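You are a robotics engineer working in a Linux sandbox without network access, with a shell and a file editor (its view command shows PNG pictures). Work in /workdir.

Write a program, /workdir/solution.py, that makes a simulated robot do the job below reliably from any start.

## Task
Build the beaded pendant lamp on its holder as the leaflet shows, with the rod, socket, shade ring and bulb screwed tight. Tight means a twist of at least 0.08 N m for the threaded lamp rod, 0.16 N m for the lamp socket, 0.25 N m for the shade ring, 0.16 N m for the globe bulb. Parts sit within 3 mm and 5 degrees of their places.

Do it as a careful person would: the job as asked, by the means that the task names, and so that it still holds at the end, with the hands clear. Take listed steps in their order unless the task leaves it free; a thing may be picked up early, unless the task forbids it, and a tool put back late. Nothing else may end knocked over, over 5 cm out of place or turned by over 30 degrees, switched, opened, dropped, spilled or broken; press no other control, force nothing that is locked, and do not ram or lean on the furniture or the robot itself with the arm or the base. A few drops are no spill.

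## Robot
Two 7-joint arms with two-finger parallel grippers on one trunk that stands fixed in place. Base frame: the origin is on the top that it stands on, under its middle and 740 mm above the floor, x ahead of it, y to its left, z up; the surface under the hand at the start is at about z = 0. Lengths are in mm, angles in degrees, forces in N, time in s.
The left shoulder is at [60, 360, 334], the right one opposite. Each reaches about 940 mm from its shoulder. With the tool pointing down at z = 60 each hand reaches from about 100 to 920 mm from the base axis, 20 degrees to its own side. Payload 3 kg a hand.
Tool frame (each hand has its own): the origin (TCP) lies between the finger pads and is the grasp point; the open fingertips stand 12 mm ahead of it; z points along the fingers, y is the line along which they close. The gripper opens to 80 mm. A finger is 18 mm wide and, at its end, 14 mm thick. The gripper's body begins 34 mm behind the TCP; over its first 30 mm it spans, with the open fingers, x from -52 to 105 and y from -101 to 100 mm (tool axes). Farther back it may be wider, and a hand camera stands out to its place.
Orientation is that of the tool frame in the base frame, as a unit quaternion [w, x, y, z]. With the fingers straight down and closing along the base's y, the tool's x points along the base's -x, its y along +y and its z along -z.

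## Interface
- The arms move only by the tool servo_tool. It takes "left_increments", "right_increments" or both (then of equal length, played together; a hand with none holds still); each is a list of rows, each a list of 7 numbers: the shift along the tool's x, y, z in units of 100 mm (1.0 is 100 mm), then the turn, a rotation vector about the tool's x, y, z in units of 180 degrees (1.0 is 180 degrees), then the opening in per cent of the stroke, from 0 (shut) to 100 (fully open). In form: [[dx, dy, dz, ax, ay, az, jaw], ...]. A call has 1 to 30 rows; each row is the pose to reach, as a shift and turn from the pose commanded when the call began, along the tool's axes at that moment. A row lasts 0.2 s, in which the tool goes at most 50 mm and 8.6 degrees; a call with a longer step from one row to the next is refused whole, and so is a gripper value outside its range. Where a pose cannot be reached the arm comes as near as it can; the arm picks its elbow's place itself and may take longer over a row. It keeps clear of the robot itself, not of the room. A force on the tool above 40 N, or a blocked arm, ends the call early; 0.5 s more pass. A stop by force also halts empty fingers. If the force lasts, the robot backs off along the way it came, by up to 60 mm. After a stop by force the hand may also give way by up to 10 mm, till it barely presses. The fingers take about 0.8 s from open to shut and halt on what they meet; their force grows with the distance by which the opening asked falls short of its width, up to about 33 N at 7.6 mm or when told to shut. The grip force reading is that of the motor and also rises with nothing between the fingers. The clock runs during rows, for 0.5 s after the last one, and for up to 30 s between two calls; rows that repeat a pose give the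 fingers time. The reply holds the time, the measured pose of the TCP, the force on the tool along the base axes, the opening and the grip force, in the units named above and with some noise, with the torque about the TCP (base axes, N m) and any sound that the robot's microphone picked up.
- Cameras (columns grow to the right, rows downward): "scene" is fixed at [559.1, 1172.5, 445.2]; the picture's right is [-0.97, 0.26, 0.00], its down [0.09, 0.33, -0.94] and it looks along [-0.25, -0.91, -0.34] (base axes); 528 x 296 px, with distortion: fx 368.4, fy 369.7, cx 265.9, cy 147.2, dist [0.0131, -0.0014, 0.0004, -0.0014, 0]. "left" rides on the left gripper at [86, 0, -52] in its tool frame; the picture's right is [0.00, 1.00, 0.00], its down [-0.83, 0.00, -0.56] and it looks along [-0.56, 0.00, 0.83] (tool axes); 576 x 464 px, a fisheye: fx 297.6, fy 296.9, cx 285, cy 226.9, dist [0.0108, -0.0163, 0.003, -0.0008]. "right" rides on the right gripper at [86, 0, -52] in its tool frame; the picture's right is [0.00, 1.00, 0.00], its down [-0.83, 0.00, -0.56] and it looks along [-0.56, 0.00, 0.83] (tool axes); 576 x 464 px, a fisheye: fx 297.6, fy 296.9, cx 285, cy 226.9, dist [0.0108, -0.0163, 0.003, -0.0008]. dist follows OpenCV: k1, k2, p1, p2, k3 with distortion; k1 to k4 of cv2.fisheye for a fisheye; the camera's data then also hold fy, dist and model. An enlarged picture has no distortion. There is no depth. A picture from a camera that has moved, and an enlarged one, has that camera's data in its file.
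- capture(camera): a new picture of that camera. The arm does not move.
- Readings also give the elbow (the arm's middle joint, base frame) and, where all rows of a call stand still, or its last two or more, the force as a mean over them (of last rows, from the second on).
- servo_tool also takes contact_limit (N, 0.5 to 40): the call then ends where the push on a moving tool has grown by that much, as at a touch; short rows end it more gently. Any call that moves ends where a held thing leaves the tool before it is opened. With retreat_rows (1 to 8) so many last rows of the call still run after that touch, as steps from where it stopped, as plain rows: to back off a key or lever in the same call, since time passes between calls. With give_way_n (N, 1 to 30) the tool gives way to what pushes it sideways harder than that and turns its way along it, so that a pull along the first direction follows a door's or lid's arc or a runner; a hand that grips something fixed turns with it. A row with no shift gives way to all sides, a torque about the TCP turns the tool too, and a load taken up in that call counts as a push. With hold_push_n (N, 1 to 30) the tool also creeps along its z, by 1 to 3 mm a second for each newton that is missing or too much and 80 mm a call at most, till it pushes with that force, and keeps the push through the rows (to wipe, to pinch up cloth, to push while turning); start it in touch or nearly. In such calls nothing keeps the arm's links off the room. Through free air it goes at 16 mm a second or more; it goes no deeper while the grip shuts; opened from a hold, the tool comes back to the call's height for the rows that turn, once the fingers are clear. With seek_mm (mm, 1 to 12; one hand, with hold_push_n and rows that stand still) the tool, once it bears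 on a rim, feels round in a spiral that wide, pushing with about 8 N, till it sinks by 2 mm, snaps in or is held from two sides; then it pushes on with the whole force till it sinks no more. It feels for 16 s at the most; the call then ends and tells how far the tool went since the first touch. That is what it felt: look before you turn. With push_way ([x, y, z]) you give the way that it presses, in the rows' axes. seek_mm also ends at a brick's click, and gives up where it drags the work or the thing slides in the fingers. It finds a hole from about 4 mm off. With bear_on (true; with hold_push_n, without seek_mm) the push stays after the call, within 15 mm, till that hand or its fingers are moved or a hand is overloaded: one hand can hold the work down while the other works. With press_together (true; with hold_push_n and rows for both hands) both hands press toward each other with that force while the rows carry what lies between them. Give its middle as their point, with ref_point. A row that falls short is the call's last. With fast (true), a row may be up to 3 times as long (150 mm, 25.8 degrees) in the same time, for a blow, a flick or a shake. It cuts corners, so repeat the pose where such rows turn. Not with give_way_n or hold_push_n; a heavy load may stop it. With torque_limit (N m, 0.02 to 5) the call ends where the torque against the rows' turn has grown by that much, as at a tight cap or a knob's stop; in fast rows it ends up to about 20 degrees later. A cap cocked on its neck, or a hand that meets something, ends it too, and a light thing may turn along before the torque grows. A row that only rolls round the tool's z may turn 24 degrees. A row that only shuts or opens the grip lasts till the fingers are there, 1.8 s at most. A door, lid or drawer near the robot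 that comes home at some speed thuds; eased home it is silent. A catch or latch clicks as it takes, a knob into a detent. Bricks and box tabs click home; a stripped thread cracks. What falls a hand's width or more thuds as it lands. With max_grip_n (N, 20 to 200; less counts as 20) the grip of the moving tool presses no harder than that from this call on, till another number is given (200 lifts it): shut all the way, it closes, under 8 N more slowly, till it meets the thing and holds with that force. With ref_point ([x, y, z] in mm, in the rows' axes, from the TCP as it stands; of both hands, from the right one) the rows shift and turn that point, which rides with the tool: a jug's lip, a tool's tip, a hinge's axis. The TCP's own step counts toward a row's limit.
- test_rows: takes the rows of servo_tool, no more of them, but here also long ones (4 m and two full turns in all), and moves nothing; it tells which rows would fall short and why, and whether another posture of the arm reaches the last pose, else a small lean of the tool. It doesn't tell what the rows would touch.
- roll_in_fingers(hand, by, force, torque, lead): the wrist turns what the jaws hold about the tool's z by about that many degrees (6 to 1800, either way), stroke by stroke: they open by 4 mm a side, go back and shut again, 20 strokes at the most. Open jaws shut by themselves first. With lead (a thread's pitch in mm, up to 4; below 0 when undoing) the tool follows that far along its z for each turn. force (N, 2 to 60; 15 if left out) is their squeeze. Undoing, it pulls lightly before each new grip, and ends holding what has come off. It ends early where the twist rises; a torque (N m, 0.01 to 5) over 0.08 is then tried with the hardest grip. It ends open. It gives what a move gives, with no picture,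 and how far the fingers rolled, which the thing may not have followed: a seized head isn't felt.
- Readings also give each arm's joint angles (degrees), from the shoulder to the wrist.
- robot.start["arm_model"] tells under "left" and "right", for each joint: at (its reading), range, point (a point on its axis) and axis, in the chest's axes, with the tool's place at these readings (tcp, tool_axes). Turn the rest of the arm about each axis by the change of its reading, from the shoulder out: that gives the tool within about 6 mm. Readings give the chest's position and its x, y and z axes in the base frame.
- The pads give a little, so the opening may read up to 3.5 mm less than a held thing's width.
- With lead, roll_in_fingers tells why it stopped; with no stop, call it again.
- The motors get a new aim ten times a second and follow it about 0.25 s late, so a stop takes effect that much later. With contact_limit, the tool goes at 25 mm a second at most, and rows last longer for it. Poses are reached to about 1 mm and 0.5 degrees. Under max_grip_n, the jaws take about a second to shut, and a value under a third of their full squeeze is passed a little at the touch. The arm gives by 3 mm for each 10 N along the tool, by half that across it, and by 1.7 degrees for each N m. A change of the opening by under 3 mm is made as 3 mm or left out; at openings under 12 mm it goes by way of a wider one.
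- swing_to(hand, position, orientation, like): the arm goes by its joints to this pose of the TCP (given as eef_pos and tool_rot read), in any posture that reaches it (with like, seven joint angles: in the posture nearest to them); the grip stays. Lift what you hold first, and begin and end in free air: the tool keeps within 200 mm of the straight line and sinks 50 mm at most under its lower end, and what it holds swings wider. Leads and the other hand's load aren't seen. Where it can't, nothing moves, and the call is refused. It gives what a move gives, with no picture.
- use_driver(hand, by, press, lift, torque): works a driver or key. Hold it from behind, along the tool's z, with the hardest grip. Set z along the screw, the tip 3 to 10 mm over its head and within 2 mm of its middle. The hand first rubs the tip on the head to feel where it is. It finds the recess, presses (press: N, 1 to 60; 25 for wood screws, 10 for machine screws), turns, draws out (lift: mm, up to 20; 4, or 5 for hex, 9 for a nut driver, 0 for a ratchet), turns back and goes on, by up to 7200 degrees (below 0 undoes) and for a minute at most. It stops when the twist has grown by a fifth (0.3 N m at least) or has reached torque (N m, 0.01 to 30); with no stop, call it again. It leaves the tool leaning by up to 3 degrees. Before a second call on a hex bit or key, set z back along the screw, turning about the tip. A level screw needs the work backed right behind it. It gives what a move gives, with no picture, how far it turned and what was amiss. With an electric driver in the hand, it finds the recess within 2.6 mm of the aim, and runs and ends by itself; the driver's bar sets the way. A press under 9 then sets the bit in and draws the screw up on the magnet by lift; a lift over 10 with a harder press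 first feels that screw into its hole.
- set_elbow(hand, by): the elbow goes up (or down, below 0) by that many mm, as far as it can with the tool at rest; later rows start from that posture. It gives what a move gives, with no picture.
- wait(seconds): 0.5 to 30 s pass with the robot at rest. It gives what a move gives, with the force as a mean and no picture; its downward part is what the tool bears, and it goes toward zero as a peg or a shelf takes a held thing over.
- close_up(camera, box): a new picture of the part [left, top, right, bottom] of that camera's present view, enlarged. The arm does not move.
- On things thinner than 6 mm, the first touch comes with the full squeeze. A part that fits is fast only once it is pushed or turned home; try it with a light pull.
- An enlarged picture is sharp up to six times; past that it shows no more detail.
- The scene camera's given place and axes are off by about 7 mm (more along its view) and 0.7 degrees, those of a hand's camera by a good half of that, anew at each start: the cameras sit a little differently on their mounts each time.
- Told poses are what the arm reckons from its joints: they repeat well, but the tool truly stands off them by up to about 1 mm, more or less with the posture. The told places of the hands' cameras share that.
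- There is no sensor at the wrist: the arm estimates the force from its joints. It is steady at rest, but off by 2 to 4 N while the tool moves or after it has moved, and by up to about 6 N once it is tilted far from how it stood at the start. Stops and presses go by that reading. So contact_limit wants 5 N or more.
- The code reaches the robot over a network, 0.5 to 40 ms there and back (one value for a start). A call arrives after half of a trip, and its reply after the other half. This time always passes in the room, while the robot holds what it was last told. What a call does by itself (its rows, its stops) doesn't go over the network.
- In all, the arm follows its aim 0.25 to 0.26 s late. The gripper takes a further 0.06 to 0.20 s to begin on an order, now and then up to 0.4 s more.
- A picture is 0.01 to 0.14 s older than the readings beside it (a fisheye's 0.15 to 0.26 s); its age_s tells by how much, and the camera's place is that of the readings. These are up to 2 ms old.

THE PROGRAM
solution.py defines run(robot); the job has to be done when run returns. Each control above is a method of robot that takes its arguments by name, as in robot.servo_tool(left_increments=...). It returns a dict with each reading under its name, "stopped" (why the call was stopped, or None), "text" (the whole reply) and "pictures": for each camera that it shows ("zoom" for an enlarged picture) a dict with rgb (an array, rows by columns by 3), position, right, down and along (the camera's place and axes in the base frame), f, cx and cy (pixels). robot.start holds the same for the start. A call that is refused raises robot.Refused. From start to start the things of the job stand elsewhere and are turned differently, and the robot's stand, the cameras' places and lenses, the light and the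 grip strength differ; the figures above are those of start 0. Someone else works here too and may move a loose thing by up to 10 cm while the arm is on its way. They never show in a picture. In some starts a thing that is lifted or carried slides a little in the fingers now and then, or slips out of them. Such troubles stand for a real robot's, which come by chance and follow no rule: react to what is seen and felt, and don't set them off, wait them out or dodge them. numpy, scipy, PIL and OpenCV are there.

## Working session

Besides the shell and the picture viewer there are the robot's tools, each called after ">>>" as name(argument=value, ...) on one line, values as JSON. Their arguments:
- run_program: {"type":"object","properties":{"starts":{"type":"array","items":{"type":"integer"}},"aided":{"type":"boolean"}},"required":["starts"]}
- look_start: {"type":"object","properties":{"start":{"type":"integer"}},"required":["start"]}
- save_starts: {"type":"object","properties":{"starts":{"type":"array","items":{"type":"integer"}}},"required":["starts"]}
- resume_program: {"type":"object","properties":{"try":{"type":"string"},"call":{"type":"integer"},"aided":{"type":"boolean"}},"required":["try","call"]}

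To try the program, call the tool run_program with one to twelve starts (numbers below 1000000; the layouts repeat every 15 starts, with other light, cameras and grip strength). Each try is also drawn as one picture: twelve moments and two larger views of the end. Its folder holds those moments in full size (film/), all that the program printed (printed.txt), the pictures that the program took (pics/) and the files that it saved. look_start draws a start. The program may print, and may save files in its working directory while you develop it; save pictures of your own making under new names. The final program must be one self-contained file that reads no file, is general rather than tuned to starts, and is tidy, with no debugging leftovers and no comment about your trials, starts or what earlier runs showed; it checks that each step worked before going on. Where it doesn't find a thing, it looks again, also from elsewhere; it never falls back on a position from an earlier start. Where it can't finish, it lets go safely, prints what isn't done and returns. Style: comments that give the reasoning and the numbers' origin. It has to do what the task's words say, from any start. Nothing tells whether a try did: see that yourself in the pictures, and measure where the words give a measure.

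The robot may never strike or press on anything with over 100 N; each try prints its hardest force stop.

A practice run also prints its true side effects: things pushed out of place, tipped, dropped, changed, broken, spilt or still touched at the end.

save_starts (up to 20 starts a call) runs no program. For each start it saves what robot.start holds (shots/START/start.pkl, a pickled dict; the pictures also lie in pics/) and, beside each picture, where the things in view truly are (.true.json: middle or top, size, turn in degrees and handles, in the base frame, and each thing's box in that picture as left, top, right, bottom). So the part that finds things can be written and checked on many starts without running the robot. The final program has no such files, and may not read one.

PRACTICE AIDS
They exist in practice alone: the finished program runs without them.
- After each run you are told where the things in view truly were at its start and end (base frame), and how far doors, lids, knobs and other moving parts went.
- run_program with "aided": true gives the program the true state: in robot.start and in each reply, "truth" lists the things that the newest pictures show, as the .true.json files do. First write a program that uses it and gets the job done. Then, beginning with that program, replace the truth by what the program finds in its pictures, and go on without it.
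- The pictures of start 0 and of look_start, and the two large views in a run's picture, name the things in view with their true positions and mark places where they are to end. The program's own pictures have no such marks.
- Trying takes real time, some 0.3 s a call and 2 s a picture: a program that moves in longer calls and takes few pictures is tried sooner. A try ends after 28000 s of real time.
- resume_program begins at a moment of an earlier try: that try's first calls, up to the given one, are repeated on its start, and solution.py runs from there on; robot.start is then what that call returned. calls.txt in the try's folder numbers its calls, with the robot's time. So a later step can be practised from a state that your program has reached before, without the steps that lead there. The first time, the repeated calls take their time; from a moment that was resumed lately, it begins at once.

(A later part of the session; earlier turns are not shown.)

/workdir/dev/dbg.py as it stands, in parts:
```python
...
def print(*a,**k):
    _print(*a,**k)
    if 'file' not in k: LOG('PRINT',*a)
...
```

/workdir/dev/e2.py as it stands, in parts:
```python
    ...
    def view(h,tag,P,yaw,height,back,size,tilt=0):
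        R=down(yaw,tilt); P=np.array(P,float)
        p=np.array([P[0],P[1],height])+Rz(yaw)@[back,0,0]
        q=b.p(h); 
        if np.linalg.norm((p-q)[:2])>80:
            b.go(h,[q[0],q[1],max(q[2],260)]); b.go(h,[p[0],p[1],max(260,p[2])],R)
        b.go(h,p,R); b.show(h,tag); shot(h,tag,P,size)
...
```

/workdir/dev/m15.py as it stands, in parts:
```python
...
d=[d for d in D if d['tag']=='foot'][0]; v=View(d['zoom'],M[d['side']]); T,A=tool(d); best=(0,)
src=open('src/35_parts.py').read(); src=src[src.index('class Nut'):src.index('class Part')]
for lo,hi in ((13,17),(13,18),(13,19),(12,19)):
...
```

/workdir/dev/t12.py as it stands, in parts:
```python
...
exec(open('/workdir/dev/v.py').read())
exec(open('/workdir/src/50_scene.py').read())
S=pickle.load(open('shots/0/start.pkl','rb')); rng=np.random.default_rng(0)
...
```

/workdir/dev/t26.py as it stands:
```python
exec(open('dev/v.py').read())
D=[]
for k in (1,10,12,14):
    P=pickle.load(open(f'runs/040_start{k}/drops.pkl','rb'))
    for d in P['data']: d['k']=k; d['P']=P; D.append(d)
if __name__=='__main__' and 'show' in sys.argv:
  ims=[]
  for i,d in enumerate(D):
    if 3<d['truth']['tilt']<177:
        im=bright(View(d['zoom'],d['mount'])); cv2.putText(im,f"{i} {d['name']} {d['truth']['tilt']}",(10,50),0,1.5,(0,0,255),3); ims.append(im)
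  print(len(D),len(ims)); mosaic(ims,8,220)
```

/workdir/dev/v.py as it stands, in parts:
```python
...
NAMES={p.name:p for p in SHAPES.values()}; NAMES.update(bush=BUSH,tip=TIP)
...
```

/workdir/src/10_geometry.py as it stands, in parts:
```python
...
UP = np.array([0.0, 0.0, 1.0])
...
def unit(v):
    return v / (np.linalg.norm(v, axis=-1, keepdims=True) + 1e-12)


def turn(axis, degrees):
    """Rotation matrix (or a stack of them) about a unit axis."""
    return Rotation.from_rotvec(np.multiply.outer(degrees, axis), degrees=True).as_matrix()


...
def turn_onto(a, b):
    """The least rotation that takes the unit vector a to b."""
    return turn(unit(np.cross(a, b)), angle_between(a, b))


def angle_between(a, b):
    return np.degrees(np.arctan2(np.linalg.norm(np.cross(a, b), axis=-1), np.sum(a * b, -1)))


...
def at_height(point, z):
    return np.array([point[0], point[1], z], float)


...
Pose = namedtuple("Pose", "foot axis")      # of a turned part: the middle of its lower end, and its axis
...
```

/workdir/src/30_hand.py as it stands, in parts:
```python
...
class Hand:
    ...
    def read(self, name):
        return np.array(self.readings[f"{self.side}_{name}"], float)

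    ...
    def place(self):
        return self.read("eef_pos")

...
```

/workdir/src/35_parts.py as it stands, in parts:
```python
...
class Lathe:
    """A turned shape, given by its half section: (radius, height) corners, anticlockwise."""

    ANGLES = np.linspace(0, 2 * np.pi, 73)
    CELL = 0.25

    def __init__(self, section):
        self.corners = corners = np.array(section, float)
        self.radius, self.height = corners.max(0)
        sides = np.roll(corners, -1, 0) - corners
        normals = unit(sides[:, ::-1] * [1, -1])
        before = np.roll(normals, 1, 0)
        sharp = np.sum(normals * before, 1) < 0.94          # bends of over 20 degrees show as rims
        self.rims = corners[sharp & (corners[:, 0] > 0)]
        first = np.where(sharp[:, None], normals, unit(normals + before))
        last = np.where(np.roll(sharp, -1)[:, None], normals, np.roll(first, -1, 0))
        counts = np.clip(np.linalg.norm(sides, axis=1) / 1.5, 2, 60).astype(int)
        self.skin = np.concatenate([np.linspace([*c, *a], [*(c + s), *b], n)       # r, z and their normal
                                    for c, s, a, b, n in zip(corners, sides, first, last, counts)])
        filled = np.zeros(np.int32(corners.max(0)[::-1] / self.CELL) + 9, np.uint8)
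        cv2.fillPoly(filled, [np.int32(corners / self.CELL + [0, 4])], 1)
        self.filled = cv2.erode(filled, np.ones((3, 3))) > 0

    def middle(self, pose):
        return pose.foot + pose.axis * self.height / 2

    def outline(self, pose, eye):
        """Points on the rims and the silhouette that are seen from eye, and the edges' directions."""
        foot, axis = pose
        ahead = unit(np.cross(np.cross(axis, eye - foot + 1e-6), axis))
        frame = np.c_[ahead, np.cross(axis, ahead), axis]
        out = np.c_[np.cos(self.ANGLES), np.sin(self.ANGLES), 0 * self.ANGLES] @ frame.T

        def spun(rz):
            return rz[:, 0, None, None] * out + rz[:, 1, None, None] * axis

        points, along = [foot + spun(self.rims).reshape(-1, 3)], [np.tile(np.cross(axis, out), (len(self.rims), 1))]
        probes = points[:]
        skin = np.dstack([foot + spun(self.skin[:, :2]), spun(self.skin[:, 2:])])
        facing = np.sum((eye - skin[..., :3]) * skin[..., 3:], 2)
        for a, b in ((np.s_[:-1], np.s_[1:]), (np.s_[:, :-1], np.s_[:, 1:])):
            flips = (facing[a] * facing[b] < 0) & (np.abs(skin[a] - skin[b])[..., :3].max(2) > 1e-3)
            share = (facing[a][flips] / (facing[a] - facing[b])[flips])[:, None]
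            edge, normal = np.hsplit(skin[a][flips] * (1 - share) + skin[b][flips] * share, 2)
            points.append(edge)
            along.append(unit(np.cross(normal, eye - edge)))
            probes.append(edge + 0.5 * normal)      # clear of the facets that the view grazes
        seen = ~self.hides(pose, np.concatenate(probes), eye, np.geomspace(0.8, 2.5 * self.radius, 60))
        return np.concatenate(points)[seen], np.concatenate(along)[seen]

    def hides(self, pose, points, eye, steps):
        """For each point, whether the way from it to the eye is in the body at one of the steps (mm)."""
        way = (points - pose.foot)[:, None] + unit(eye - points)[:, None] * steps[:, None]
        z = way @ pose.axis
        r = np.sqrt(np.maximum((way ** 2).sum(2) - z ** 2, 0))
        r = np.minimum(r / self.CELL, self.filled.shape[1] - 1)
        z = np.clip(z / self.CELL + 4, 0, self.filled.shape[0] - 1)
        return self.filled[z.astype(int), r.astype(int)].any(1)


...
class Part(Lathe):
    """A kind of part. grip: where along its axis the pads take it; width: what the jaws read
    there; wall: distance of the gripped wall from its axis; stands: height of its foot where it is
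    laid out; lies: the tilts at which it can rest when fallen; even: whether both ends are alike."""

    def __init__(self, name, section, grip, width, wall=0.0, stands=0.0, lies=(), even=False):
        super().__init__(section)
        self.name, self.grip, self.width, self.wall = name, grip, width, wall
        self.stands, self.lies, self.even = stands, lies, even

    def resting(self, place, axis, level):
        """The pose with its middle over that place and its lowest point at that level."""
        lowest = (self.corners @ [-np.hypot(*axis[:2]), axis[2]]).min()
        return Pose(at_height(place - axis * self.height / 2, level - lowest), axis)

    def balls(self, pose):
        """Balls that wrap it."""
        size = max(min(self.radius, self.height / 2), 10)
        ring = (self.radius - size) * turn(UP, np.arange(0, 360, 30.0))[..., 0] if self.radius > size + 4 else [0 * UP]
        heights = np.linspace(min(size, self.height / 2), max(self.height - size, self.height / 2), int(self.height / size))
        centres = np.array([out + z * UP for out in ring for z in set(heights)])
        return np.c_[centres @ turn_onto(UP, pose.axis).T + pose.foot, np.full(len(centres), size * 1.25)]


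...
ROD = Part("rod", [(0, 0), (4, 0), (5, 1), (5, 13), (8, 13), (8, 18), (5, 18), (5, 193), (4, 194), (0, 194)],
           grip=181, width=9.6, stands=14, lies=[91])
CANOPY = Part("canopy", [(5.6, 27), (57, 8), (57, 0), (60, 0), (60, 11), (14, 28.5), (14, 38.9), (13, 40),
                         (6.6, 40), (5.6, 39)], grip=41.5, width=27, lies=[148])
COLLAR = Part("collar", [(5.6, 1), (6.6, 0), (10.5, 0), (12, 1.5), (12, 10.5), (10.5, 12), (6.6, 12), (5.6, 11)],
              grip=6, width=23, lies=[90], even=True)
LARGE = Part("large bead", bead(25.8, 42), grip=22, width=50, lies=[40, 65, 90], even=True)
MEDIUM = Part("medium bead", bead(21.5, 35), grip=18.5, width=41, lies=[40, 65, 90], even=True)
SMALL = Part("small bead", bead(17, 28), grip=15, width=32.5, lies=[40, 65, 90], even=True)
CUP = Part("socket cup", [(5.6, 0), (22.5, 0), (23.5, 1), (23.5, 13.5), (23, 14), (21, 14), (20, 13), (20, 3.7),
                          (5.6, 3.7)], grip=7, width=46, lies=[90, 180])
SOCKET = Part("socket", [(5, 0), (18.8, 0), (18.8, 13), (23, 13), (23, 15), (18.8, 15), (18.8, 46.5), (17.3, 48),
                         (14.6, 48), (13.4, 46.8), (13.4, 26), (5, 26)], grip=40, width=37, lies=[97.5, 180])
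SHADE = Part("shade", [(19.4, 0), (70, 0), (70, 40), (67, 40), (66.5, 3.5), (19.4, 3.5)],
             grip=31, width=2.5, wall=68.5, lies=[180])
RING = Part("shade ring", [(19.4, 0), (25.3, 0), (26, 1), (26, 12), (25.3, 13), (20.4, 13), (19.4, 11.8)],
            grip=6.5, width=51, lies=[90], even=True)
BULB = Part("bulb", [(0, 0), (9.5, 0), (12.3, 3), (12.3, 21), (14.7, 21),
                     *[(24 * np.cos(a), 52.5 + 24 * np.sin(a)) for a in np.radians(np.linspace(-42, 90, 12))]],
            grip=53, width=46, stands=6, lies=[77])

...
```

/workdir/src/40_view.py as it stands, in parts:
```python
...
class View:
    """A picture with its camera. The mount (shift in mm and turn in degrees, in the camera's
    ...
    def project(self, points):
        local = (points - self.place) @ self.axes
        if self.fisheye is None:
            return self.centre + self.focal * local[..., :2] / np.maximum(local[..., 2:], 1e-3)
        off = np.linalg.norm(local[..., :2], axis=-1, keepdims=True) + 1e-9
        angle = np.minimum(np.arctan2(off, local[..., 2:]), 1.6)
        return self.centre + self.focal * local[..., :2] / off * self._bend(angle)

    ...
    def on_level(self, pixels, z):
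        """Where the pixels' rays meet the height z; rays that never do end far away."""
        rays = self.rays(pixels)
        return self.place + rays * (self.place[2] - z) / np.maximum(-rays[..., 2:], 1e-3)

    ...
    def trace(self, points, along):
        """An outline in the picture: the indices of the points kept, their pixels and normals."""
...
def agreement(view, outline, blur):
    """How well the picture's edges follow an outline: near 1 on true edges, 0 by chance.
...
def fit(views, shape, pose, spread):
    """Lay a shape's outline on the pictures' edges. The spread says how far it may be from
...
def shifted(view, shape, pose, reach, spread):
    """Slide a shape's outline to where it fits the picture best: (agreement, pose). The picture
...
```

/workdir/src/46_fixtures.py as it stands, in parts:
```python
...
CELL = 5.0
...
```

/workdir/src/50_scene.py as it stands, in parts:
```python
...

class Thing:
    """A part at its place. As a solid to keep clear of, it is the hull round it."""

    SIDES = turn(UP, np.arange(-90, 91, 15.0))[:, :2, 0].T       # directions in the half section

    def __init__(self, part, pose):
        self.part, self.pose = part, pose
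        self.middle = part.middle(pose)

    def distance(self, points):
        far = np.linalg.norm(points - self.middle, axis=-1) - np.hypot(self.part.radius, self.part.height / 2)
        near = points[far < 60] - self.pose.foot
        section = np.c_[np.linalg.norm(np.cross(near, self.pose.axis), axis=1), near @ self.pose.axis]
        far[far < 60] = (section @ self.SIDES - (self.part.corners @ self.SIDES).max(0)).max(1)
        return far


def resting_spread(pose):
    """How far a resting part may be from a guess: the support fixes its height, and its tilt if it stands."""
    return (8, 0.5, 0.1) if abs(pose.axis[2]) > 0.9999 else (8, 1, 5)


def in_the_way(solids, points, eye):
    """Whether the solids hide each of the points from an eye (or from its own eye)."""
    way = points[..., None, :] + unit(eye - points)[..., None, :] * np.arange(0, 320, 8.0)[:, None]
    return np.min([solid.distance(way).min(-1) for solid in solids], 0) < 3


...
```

View /workdir/tmp/a.png

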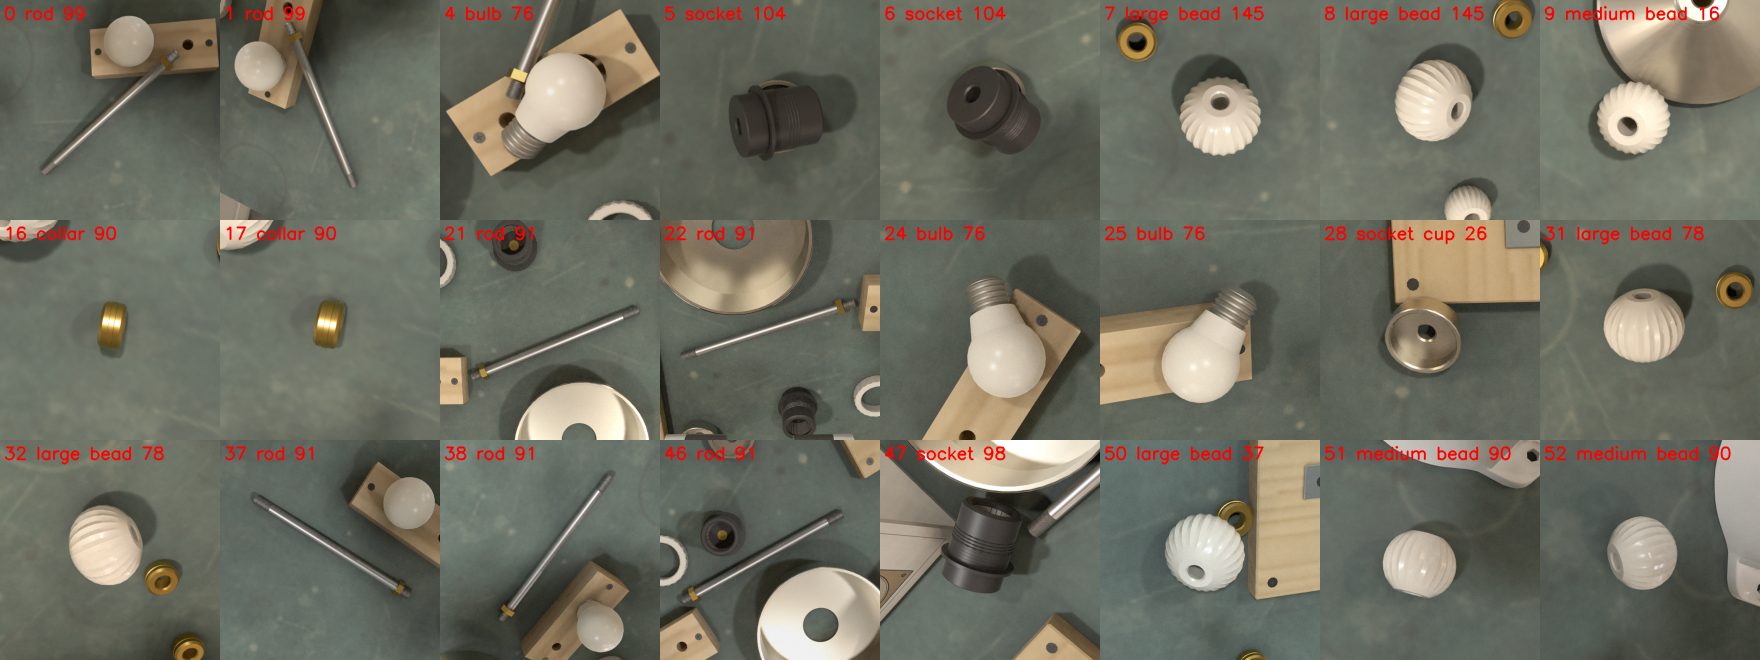

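```bash
cd /workdir && cp -r src old/src_040 && cat > tmp/ed.py <<'E'
exec(open('dev/ed.py').read())
sub('src/10_geometry.py',
('return turn(unit(np.cross(a, b)), angle_between(a, b))','return turn(unit(np.cross(a, b + [1e-7, 0, 0])), angle_between(a, b))'),
('"""The least rotation that takes the unit vector a to b."""','"""The least rotation that takes the unit vector a to b, even if that is its opposite."""'))
sub('src/35_parts.py',
('''    CELL = 0.25
''','''    CELL, MARGIN = 0.25, 100.0      # of the table of distances from the section
'''),
('''        filled = np.zeros(np.int32(corners.max(0)[::-1] / self.CELL) + 9, np.uint8)
        cv2.fillPoly(filled, [np.int32(corners / self.CELL + [0, 4])], 1)
        self.filled = cv2.erode(filled, np.ones((3, 3))) > 0
''','''        filled = np.zeros(np.int32(np.array([self.height + self.MARGIN, self.radius]) / self.CELL + self.MARGIN / self.CELL),
                          np.uint8)
        cv2.fillPoly(filled, [np.int32((corners + [0, self.MARGIN]) / self.CELL)], 1)
        outside, inside = (cv2.distanceTransform(image, cv2.DIST_L2, 0) for image in (1 - filled, filled))
        self.distances = (outside - inside) * self.CELL
'''),
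('''    def outline(self, pose, eye):
        """Points on the rims and''','''    def distance(self, pose, points):
        """How far points are from the body; below 0 inside it."""
        way = points - pose.foot
        z = way @ pose.axis
        cells = (z + self.MARGIN) / self.CELL, np.sqrt(np.maximum((way ** 2).sum(-1) - z ** 2, 0)) / self.CELL
        row, column = (np.clip(cell, 0, count - 1) for cell, count in zip(cells, self.distances.shape))
        return self.distances[row.astype(int), column.astype(int)] + np.hypot(cells[0] - row, cells[1] - column) * self.CELL

    def outline(self, pose, eye):
        """Points on the rims and'''),
('''        way = (points - pose.foot)[:, None] + unit(eye - points)[:, None] * steps[:, None]
        z = way @ pose.axis
        r = np.sqrt(np.maximum((way ** 2).sum(2) - z ** 2, 0))
        r = np.minimum(r / self.CELL, self.filled.shape[1] - 1)
        z = np.clip(z / self.CELL + 4, 0, self.filled.shape[0] - 1)
        return self.filled[z.astype(int), r.astype(int)].any(1)
''','''        return self.distance(pose, points[:, None] + unit(eye - points)[:, None] * steps[:, None]).min(1) < -0.4
'''),
('''        self.stands, self.lies, self.even = stands, lies, even
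''','''        self.stands, self.even = stands, even
        # The axes it may have once fallen, in steps that move no point of it by more than 8 mm.
        size = np.linalg.norm(self.corners - [0, self.height / 2], axis=1).max()
        self.fallen = [axis for tilt in (0, *lies) for axis in turn(UP, np.linspace(
            0, 360, int(2 * np.pi * size * np.sin(np.radians(tilt)) / 8) + 1, endpoint=False)) @ turn([0, 1, 0], tilt) @ UP]
'''),
('stands=14, lies=[91])','stands=14, lies=[82, 91, 100])'),
('lies=[148])','lies=[7, 14, 21, 148])'),
('width=23, lies=[90]','width=23, lies=[30, 60, 90]'),
('width=50, lies=[40, 65, 90]','width=50, lies=range(15, 91, 15)'),
('width=41, lies=[40, 65, 90]','width=41, lies=range(18, 91, 18)'),
('width=32.5, lies=[40, 65, 90]','width=32.5, lies=range(18, 91, 18)'),
('width=46, lies=[90, 180]','width=46, lies=[18, 36, 54, 90, 160, 180]'),
('lies=[97.5, 180]','lies=[15, 30, 70, 84, 98, 112, 180]'),
('wall=68.5, lies=[180]','wall=68.5, lies=[7, 14, 21, 180]'),
('width=51, lies=[90]','width=51, lies=[16, 32, 48, 90]'),
('stands=6, lies=[77]','stands=6, lies=[12, 24, 50, 63, 76, 90]'),
('the tilts at which it can rest when fallen','the tilts at which it may rest or lean when fallen'))
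between('src/50_scene.py','class Thing:','def resting_spread','''class Thing:
    """A part at its place."""

    def __init__(self, part, pose):
        self.part, self.pose = part, pose
        self.middle = part.middle(pose)

    def distance(self, points):
        return self.part.distance(self.pose, points)


''')
sub('src/50_scene.py',('np.arange(0, 320, 8.0)[:, None]','np.arange(-8, 320, 8.0)[:, None]'))
E
python tmp/ed.py; cat > dev/t27.py <<'E'
exec(open('dev/t26.py').read().split("if __name__")[0])
print({n:len(p.fallen) for n,p in NAMES.items() if hasattr(p,'fallen')})
if 'norim' in sys.argv:
    for p in (LARGE,MEDIUM,SMALL): p.rims=p.rims[p.rims[:,0]<8]
def merit(views,shape,pose,blur):
    outlines=[shape.outline(pose,v.place) for v in views]
    sc=[agreement(v,o,blur) for v,o in zip(views,outlines)]
    return sum((s-0.35)*len(v.trace(*o)[0]) for s,v,o in zip(sc,views,outlines)),min(sc)
def one(view,part,point,keep=5):
    px=view.project(point); G=[]
    for a in part.fallen:
        pose=part.resting(0*UP,a,10); pose=Pose(pose.foot+at_height(view.on_level(px,part.middle(pose)[2]),0),a)
        s,p=shifted(view,part,pose,35+(40 if part is ROD else 0),(8,1,5)); G.append(((s-0.3)*len(view.trace(*part.outline(p,view.place))[0]),p))
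    out=[]
    for _,p in sorted(G,key=lambda g:-g[0])[:keep]:
        p=fit([view],part,p,(8,10,8)); out.append((*merit([view],part,p,0.35),p))
    return sorted(out,key=lambda g:-g[0])
def two(v1,v2,part,guesses):
    out=[]
    for _,_,pose in guesses:
        ray=unit(v1.place-part.middle(pose)); pts,al=part.outline(pose,v2.place)
        t=max(np.arange(-30,50,2.),key=lambda t:agreement(v2,(pts+t*ray,al),1.3))
        p=fit([v1,v2],part,Pose(pose.foot+t*ray,pose.axis),(8,8,8)); out.append((*merit([v1,v2],part,p,0.35),p))
    return sorted(out,key=lambda g:-g[0])
rng=np.random.default_rng(0); ims=[]
for i,d in enumerate(D):
    if i%2!=int(sys.argv[1]): continue
    part=NAMES[d['name']]; c=np.array(d['truth']['centre']); tilt=d['truth']['tilt']
    if part is ROD and tilt<3: continue
    v=View(d['zoom'],d['mount']); t0=time.time(); G=one(v,part,c+at_height(rng.uniform(-15,15,3),0)); m,s,p=G[0]
    def rep(m,s,p):
        a=angle_between(p.axis,UP); e=min(abs(a-tilt),abs(180-a-tilt)) if part.even else abs(a-tilt)
        return f"m{m:4.0f} s{s:.2f} dt{e:4.0f} d{np.round(part.middle(p)-c).astype(int)}"
    line=f"{i} {part.name} {tilt} | {rep(m,s,p)} 2nd {G[1][0]:.0f}"
    o=[e for e in D if e is not d and e['truth'] is d['truth']]
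    if o:
        v2=View(o[0]['zoom'],o[0]['mount']); line+=f" | ang {angle_between(v.place-c,v2.place-c):.0f} "+rep(*two(v,v2,part,G)[0])
    print(line,f'{time.time()-t0:.1f}s',flush=True)
E
(python dev/t27.py 0 > tmp/o0 & python dev/t27.py 1 > tmp/o1; wait); cat tmp/o0 tmp/o1 | sort -n
```

```text
0 rod 99 | m  56 s0.64 dt   0 d[-2 -2  1] 2nd 51 | ang 16 m 115 s0.63 dt   0 d[-1 -2  2] 11.8s
{'rod': 230, 'canopy': 66, 'collar': 27, 'large bead': 92, 'medium bead': 65, 'small bead': 55, 'socket cup': 63, 'socket': 115, 'shade': 44, 'shade ring': 56, 'bulb': 135}
{'rod': 230, 'canopy': 66, 'collar': 27, 'large bead': 92, 'medium bead': 65, 'small bead': 55, 'socket cup': 63, 'socket': 115, 'shade': 44, 'shade ring': 56, 'bulb': 135}
1 rod 99 | m  44 s0.58 dt   1 d[-1 -2 -2] 2nd 42 | ang 16 m 113 s0.63 dt   0 d[-2 -2  2] 11.8s
2 bulb 0 | m  52 s0.70 dt  26 d[5 3 4] 2nd 46 2.5s
3 bulb 0 | m  51 s0.76 dt  23 d[4 3 2] 2nd 46 2.6s
4 bulb 76 | m  75 s0.77 dt   5 d[-2 -1  1] 2nd 73 2.4s
5 socket 104 | m 105 s0.76 dt   0 d[-2 -1 -2] 2nd 96 | ang 26 m 206 s0.76 dt   1 d[-1 -1  0] 3.9s
6 socket 104 | m 114 s0.80 dt   1 d[-2 -2 -2] 2nd 110 | ang 26 m 206 s0.76 dt   1 d[-1 -1  0] 3.9s
7 large bead 145 | m  76 s0.78 dt   0 d[1 0 0] 2nd 75 | ang 29 m 145 s0.75 dt   0 d[ 0 -1  2] 2.0s
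8 large bead 145 | m  79 s0.87 dt   0 d[0 0 1] 2nd 32 | ang 29 m 145 s0.75 dt   0 d[ 0 -1  2] 2.1s
9 medium bead 16 | m  62 s0.70 dt   0 d[-1 -2 -3] 2nd 61 1.1s
10 small bead 180 | m  73 s0.73 dt   0 d[-1 -1 -5] 2nd 72 | ang 29 m  85 s0.48 dt   4 d[-1 -1 -1] 1.3s
11 small bead 180 | m  86 s0.85 dt   0 d[-2 -1 -1] 2nd 86 | ang 29 m  97 s0.43 dt   0 d[-1 -1 -1] 1.4s
12 small bead 0 | m  76 s0.75 dt   0 d[-3  1 -4] 2nd 76 | ang 24 m 148 s0.70 dt   0 d[-2  1  1] 1.4s
13 small bead 0 | m  80 s0.85 dt   0 d[-3  1 -1] 2nd 80 | ang 24 m 148 s0.71 dt   0 d[-2  1  1] 1.4s
14 collar 0 | m 138 s0.93 dt   5 d[-1  0  0] 2nd 134 | ang 28 m 239 s0.77 dt   3 d[-1  0  3] 1.1s
15 collar 0 | m 130 s0.87 dt   0 d[-2 -2  0] 2nd 68 | ang 28 m 258 s0.85 dt   1 d[-1  0  3] 1.0s
16 collar 90 | m  45 s0.68 dt   2 d[-1 -3 12] 2nd 3 | ang 16 m 101 s0.65 dt   4 d[-4 -3 -3] 1.0s
17 collar 90 | m   9 s0.39 dt  50 d[ 1 -3  4] 2nd -1 | ang 16 m  -1 s0.32 dt  49 d[ 1 -3  3] 1.1s
21 rod 91 | m  47 s0.60 dt   9 d[  4 -15  14] 2nd 47 | ang 32 m  47 s0.35 dt   7 d[-2 -1  9] 11.6s
22 rod 91 | m  19 s0.45 dt   8 d[16  6 29] 2nd 16 | ang 32 m  31 s0.39 dt   2 d[4 1 4] 13.3s
23 bulb 0 | m  45 s0.73 dt   2 d[-1  0  2] 2nd 40 2.5s
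24 bulb 76 | m  62 s0.70 dt   8 d[-1  3 -8] 2nd 57 | ang 35 m  86 s0.56 dt   1 d[-1  1  0] 2.8s
25 bulb 76 | m  50 s0.64 dt   1 d[-2  1 -1] 2nd 44 | ang 35 m  91 s0.57 dt   1 d[-1  2  0] 3.0s
26 socket cup 0 | m 142 s0.78 dt   1 d[-1  2 -2] 2nd 103 | ang 16 m 260 s0.71 dt   1 d[0 1 2] 1.8s
27 socket cup 0 | m 118 s0.71 dt   0 d[-1  1 -1] 2nd 77 | ang 16 m 258 s0.71 dt   1 d[0 1 1] 2.0s
28 socket cup 26 | m 127 s0.73 dt   0 d[ 0 -1 -2] 2nd 50 1.5s
29 large bead 0 | m  57 s0.67 dt   1 d[-2  1 -8] 2nd 32 | ang 11 m  91 s0.61 dt   1 d[1 1 2] 1.9s
30 large bead 0 | m  59 s0.68 dt   1 d[-1  1 -1] 2nd 40 | ang 11 m  92 s0.61 dt   1 d[1 1 2] 1.9s
31 large bead 78 | m  74 s0.88 dt   0 d[0 1 1] 2nd 39 | ang 33 m 138 s0.85 dt   2 d[0 1 1] 1.9s
32 large bead 78 | m  71 s0.91 dt   0 d[0 1 1] 2nd 69 | ang 33 m 137 s0.84 dt   2 d[0 1 1] 1.9s
33 medium bead 0 | m  80 s0.78 dt   0 d[ 2  2 -2] 2nd 80 | ang 13 m 165 s0.76 dt   0 d[2 2 0] 1.4s
34 medium bead 0 | m  94 s0.86 dt   0 d[ 2  2 -1] 2nd 93 | ang 13 m 165 s0.76 dt   0 d[2 2 0] 1.4s
37 rod 91 | m  34 s0.52 dt   3 d[-2  0 -2] 2nd 34 | ang 28 m  57 s0.30 dt   5 d[-1 -1 13] 12.2s
38 rod 91 | m  59 s0.66 dt  16 d[ 7 -9 13] 2nd 58 | ang 28 m  47 s0.30 dt   6 d[ 5 -6  8] 13.0s
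39 bulb 0 | m  51 s0.73 dt   3 d[-1  0  2] 2nd 48 2.6s
40 socket 0 | m 165 s0.76 dt   1 d[ 0  1 -2] 2nd 70 | ang 25 m 302 s0.71 dt   1 d[-1  1  3] 3.9s
41 socket 0 | m 152 s0.73 dt   0 d[-1 -1 -2] 2nd 52 | ang 25 m 300 s0.71 dt   1 d[-1  1  3] 4.1s
42 large bead 0 | m  67 s0.71 dt   0 d[-1  1 -5] 2nd 65 | ang 15 m  75 s0.46 dt   2 d[-2  1  0] 2.0s
43 large bead 0 | m  61 s0.71 dt   1 d[-2  3 -5] 2nd 48 | ang 15 m  74 s0.45 dt   2 d[-2  1  0] 2.1s
46 rod 91 | m  69 s0.72 dt  13 d[-3  5 12] 2nd 57 11.7s
47 socket 98 | m   2 s0.36 dt  15 d[-9 -5 10] 2nd -4 3.1s
48 large bead 0 | m  60 s0.68 dt   0 d[-2  1 -8] 2nd 57 | ang 34 m  96 s0.58 dt   1 d[0 0 1] 2.0s
49 large bead 0 | m  55 s0.66 dt   1 d[-1 -1  0] 2nd 25 | ang 34 m  94 s0.57 dt   1 d[0 0 1] 2.0s
50 large bead 37 | m  73 s0.78 dt   1 d[-1  0  0] 2nd 73 1.7s
51 medium bead 90 | m  46 s0.92 dt   0 d[-1  2  1] 2nd 45 | ang 19 m 105 s0.84 dt   0 d[-1  2  2] 1.4s
52 medium bead 90 | m  63 s0.88 dt   0 d[-2  1  0] 2nd 62 | ang 19 m 105 s0.84 dt   0 d[-1  2  2] 1.5s
```

```bash
cd /workdir && wc -l src/*.py && cat mk.sh
```

```text
   87 src/10_geometry.py
  281 src/20_arm.py
  203 src/30_hand.py
  175 src/35_parts.py
  208 src/40_view.py
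   43 src/45_holder.py
   82 src/46_fixtures.py
  226 src/50_scene.py
  417 src/60_job.py
 1722 total
#!/bin/sh
cat src/*.py dev/dbg.py "$@" > solution.py
```

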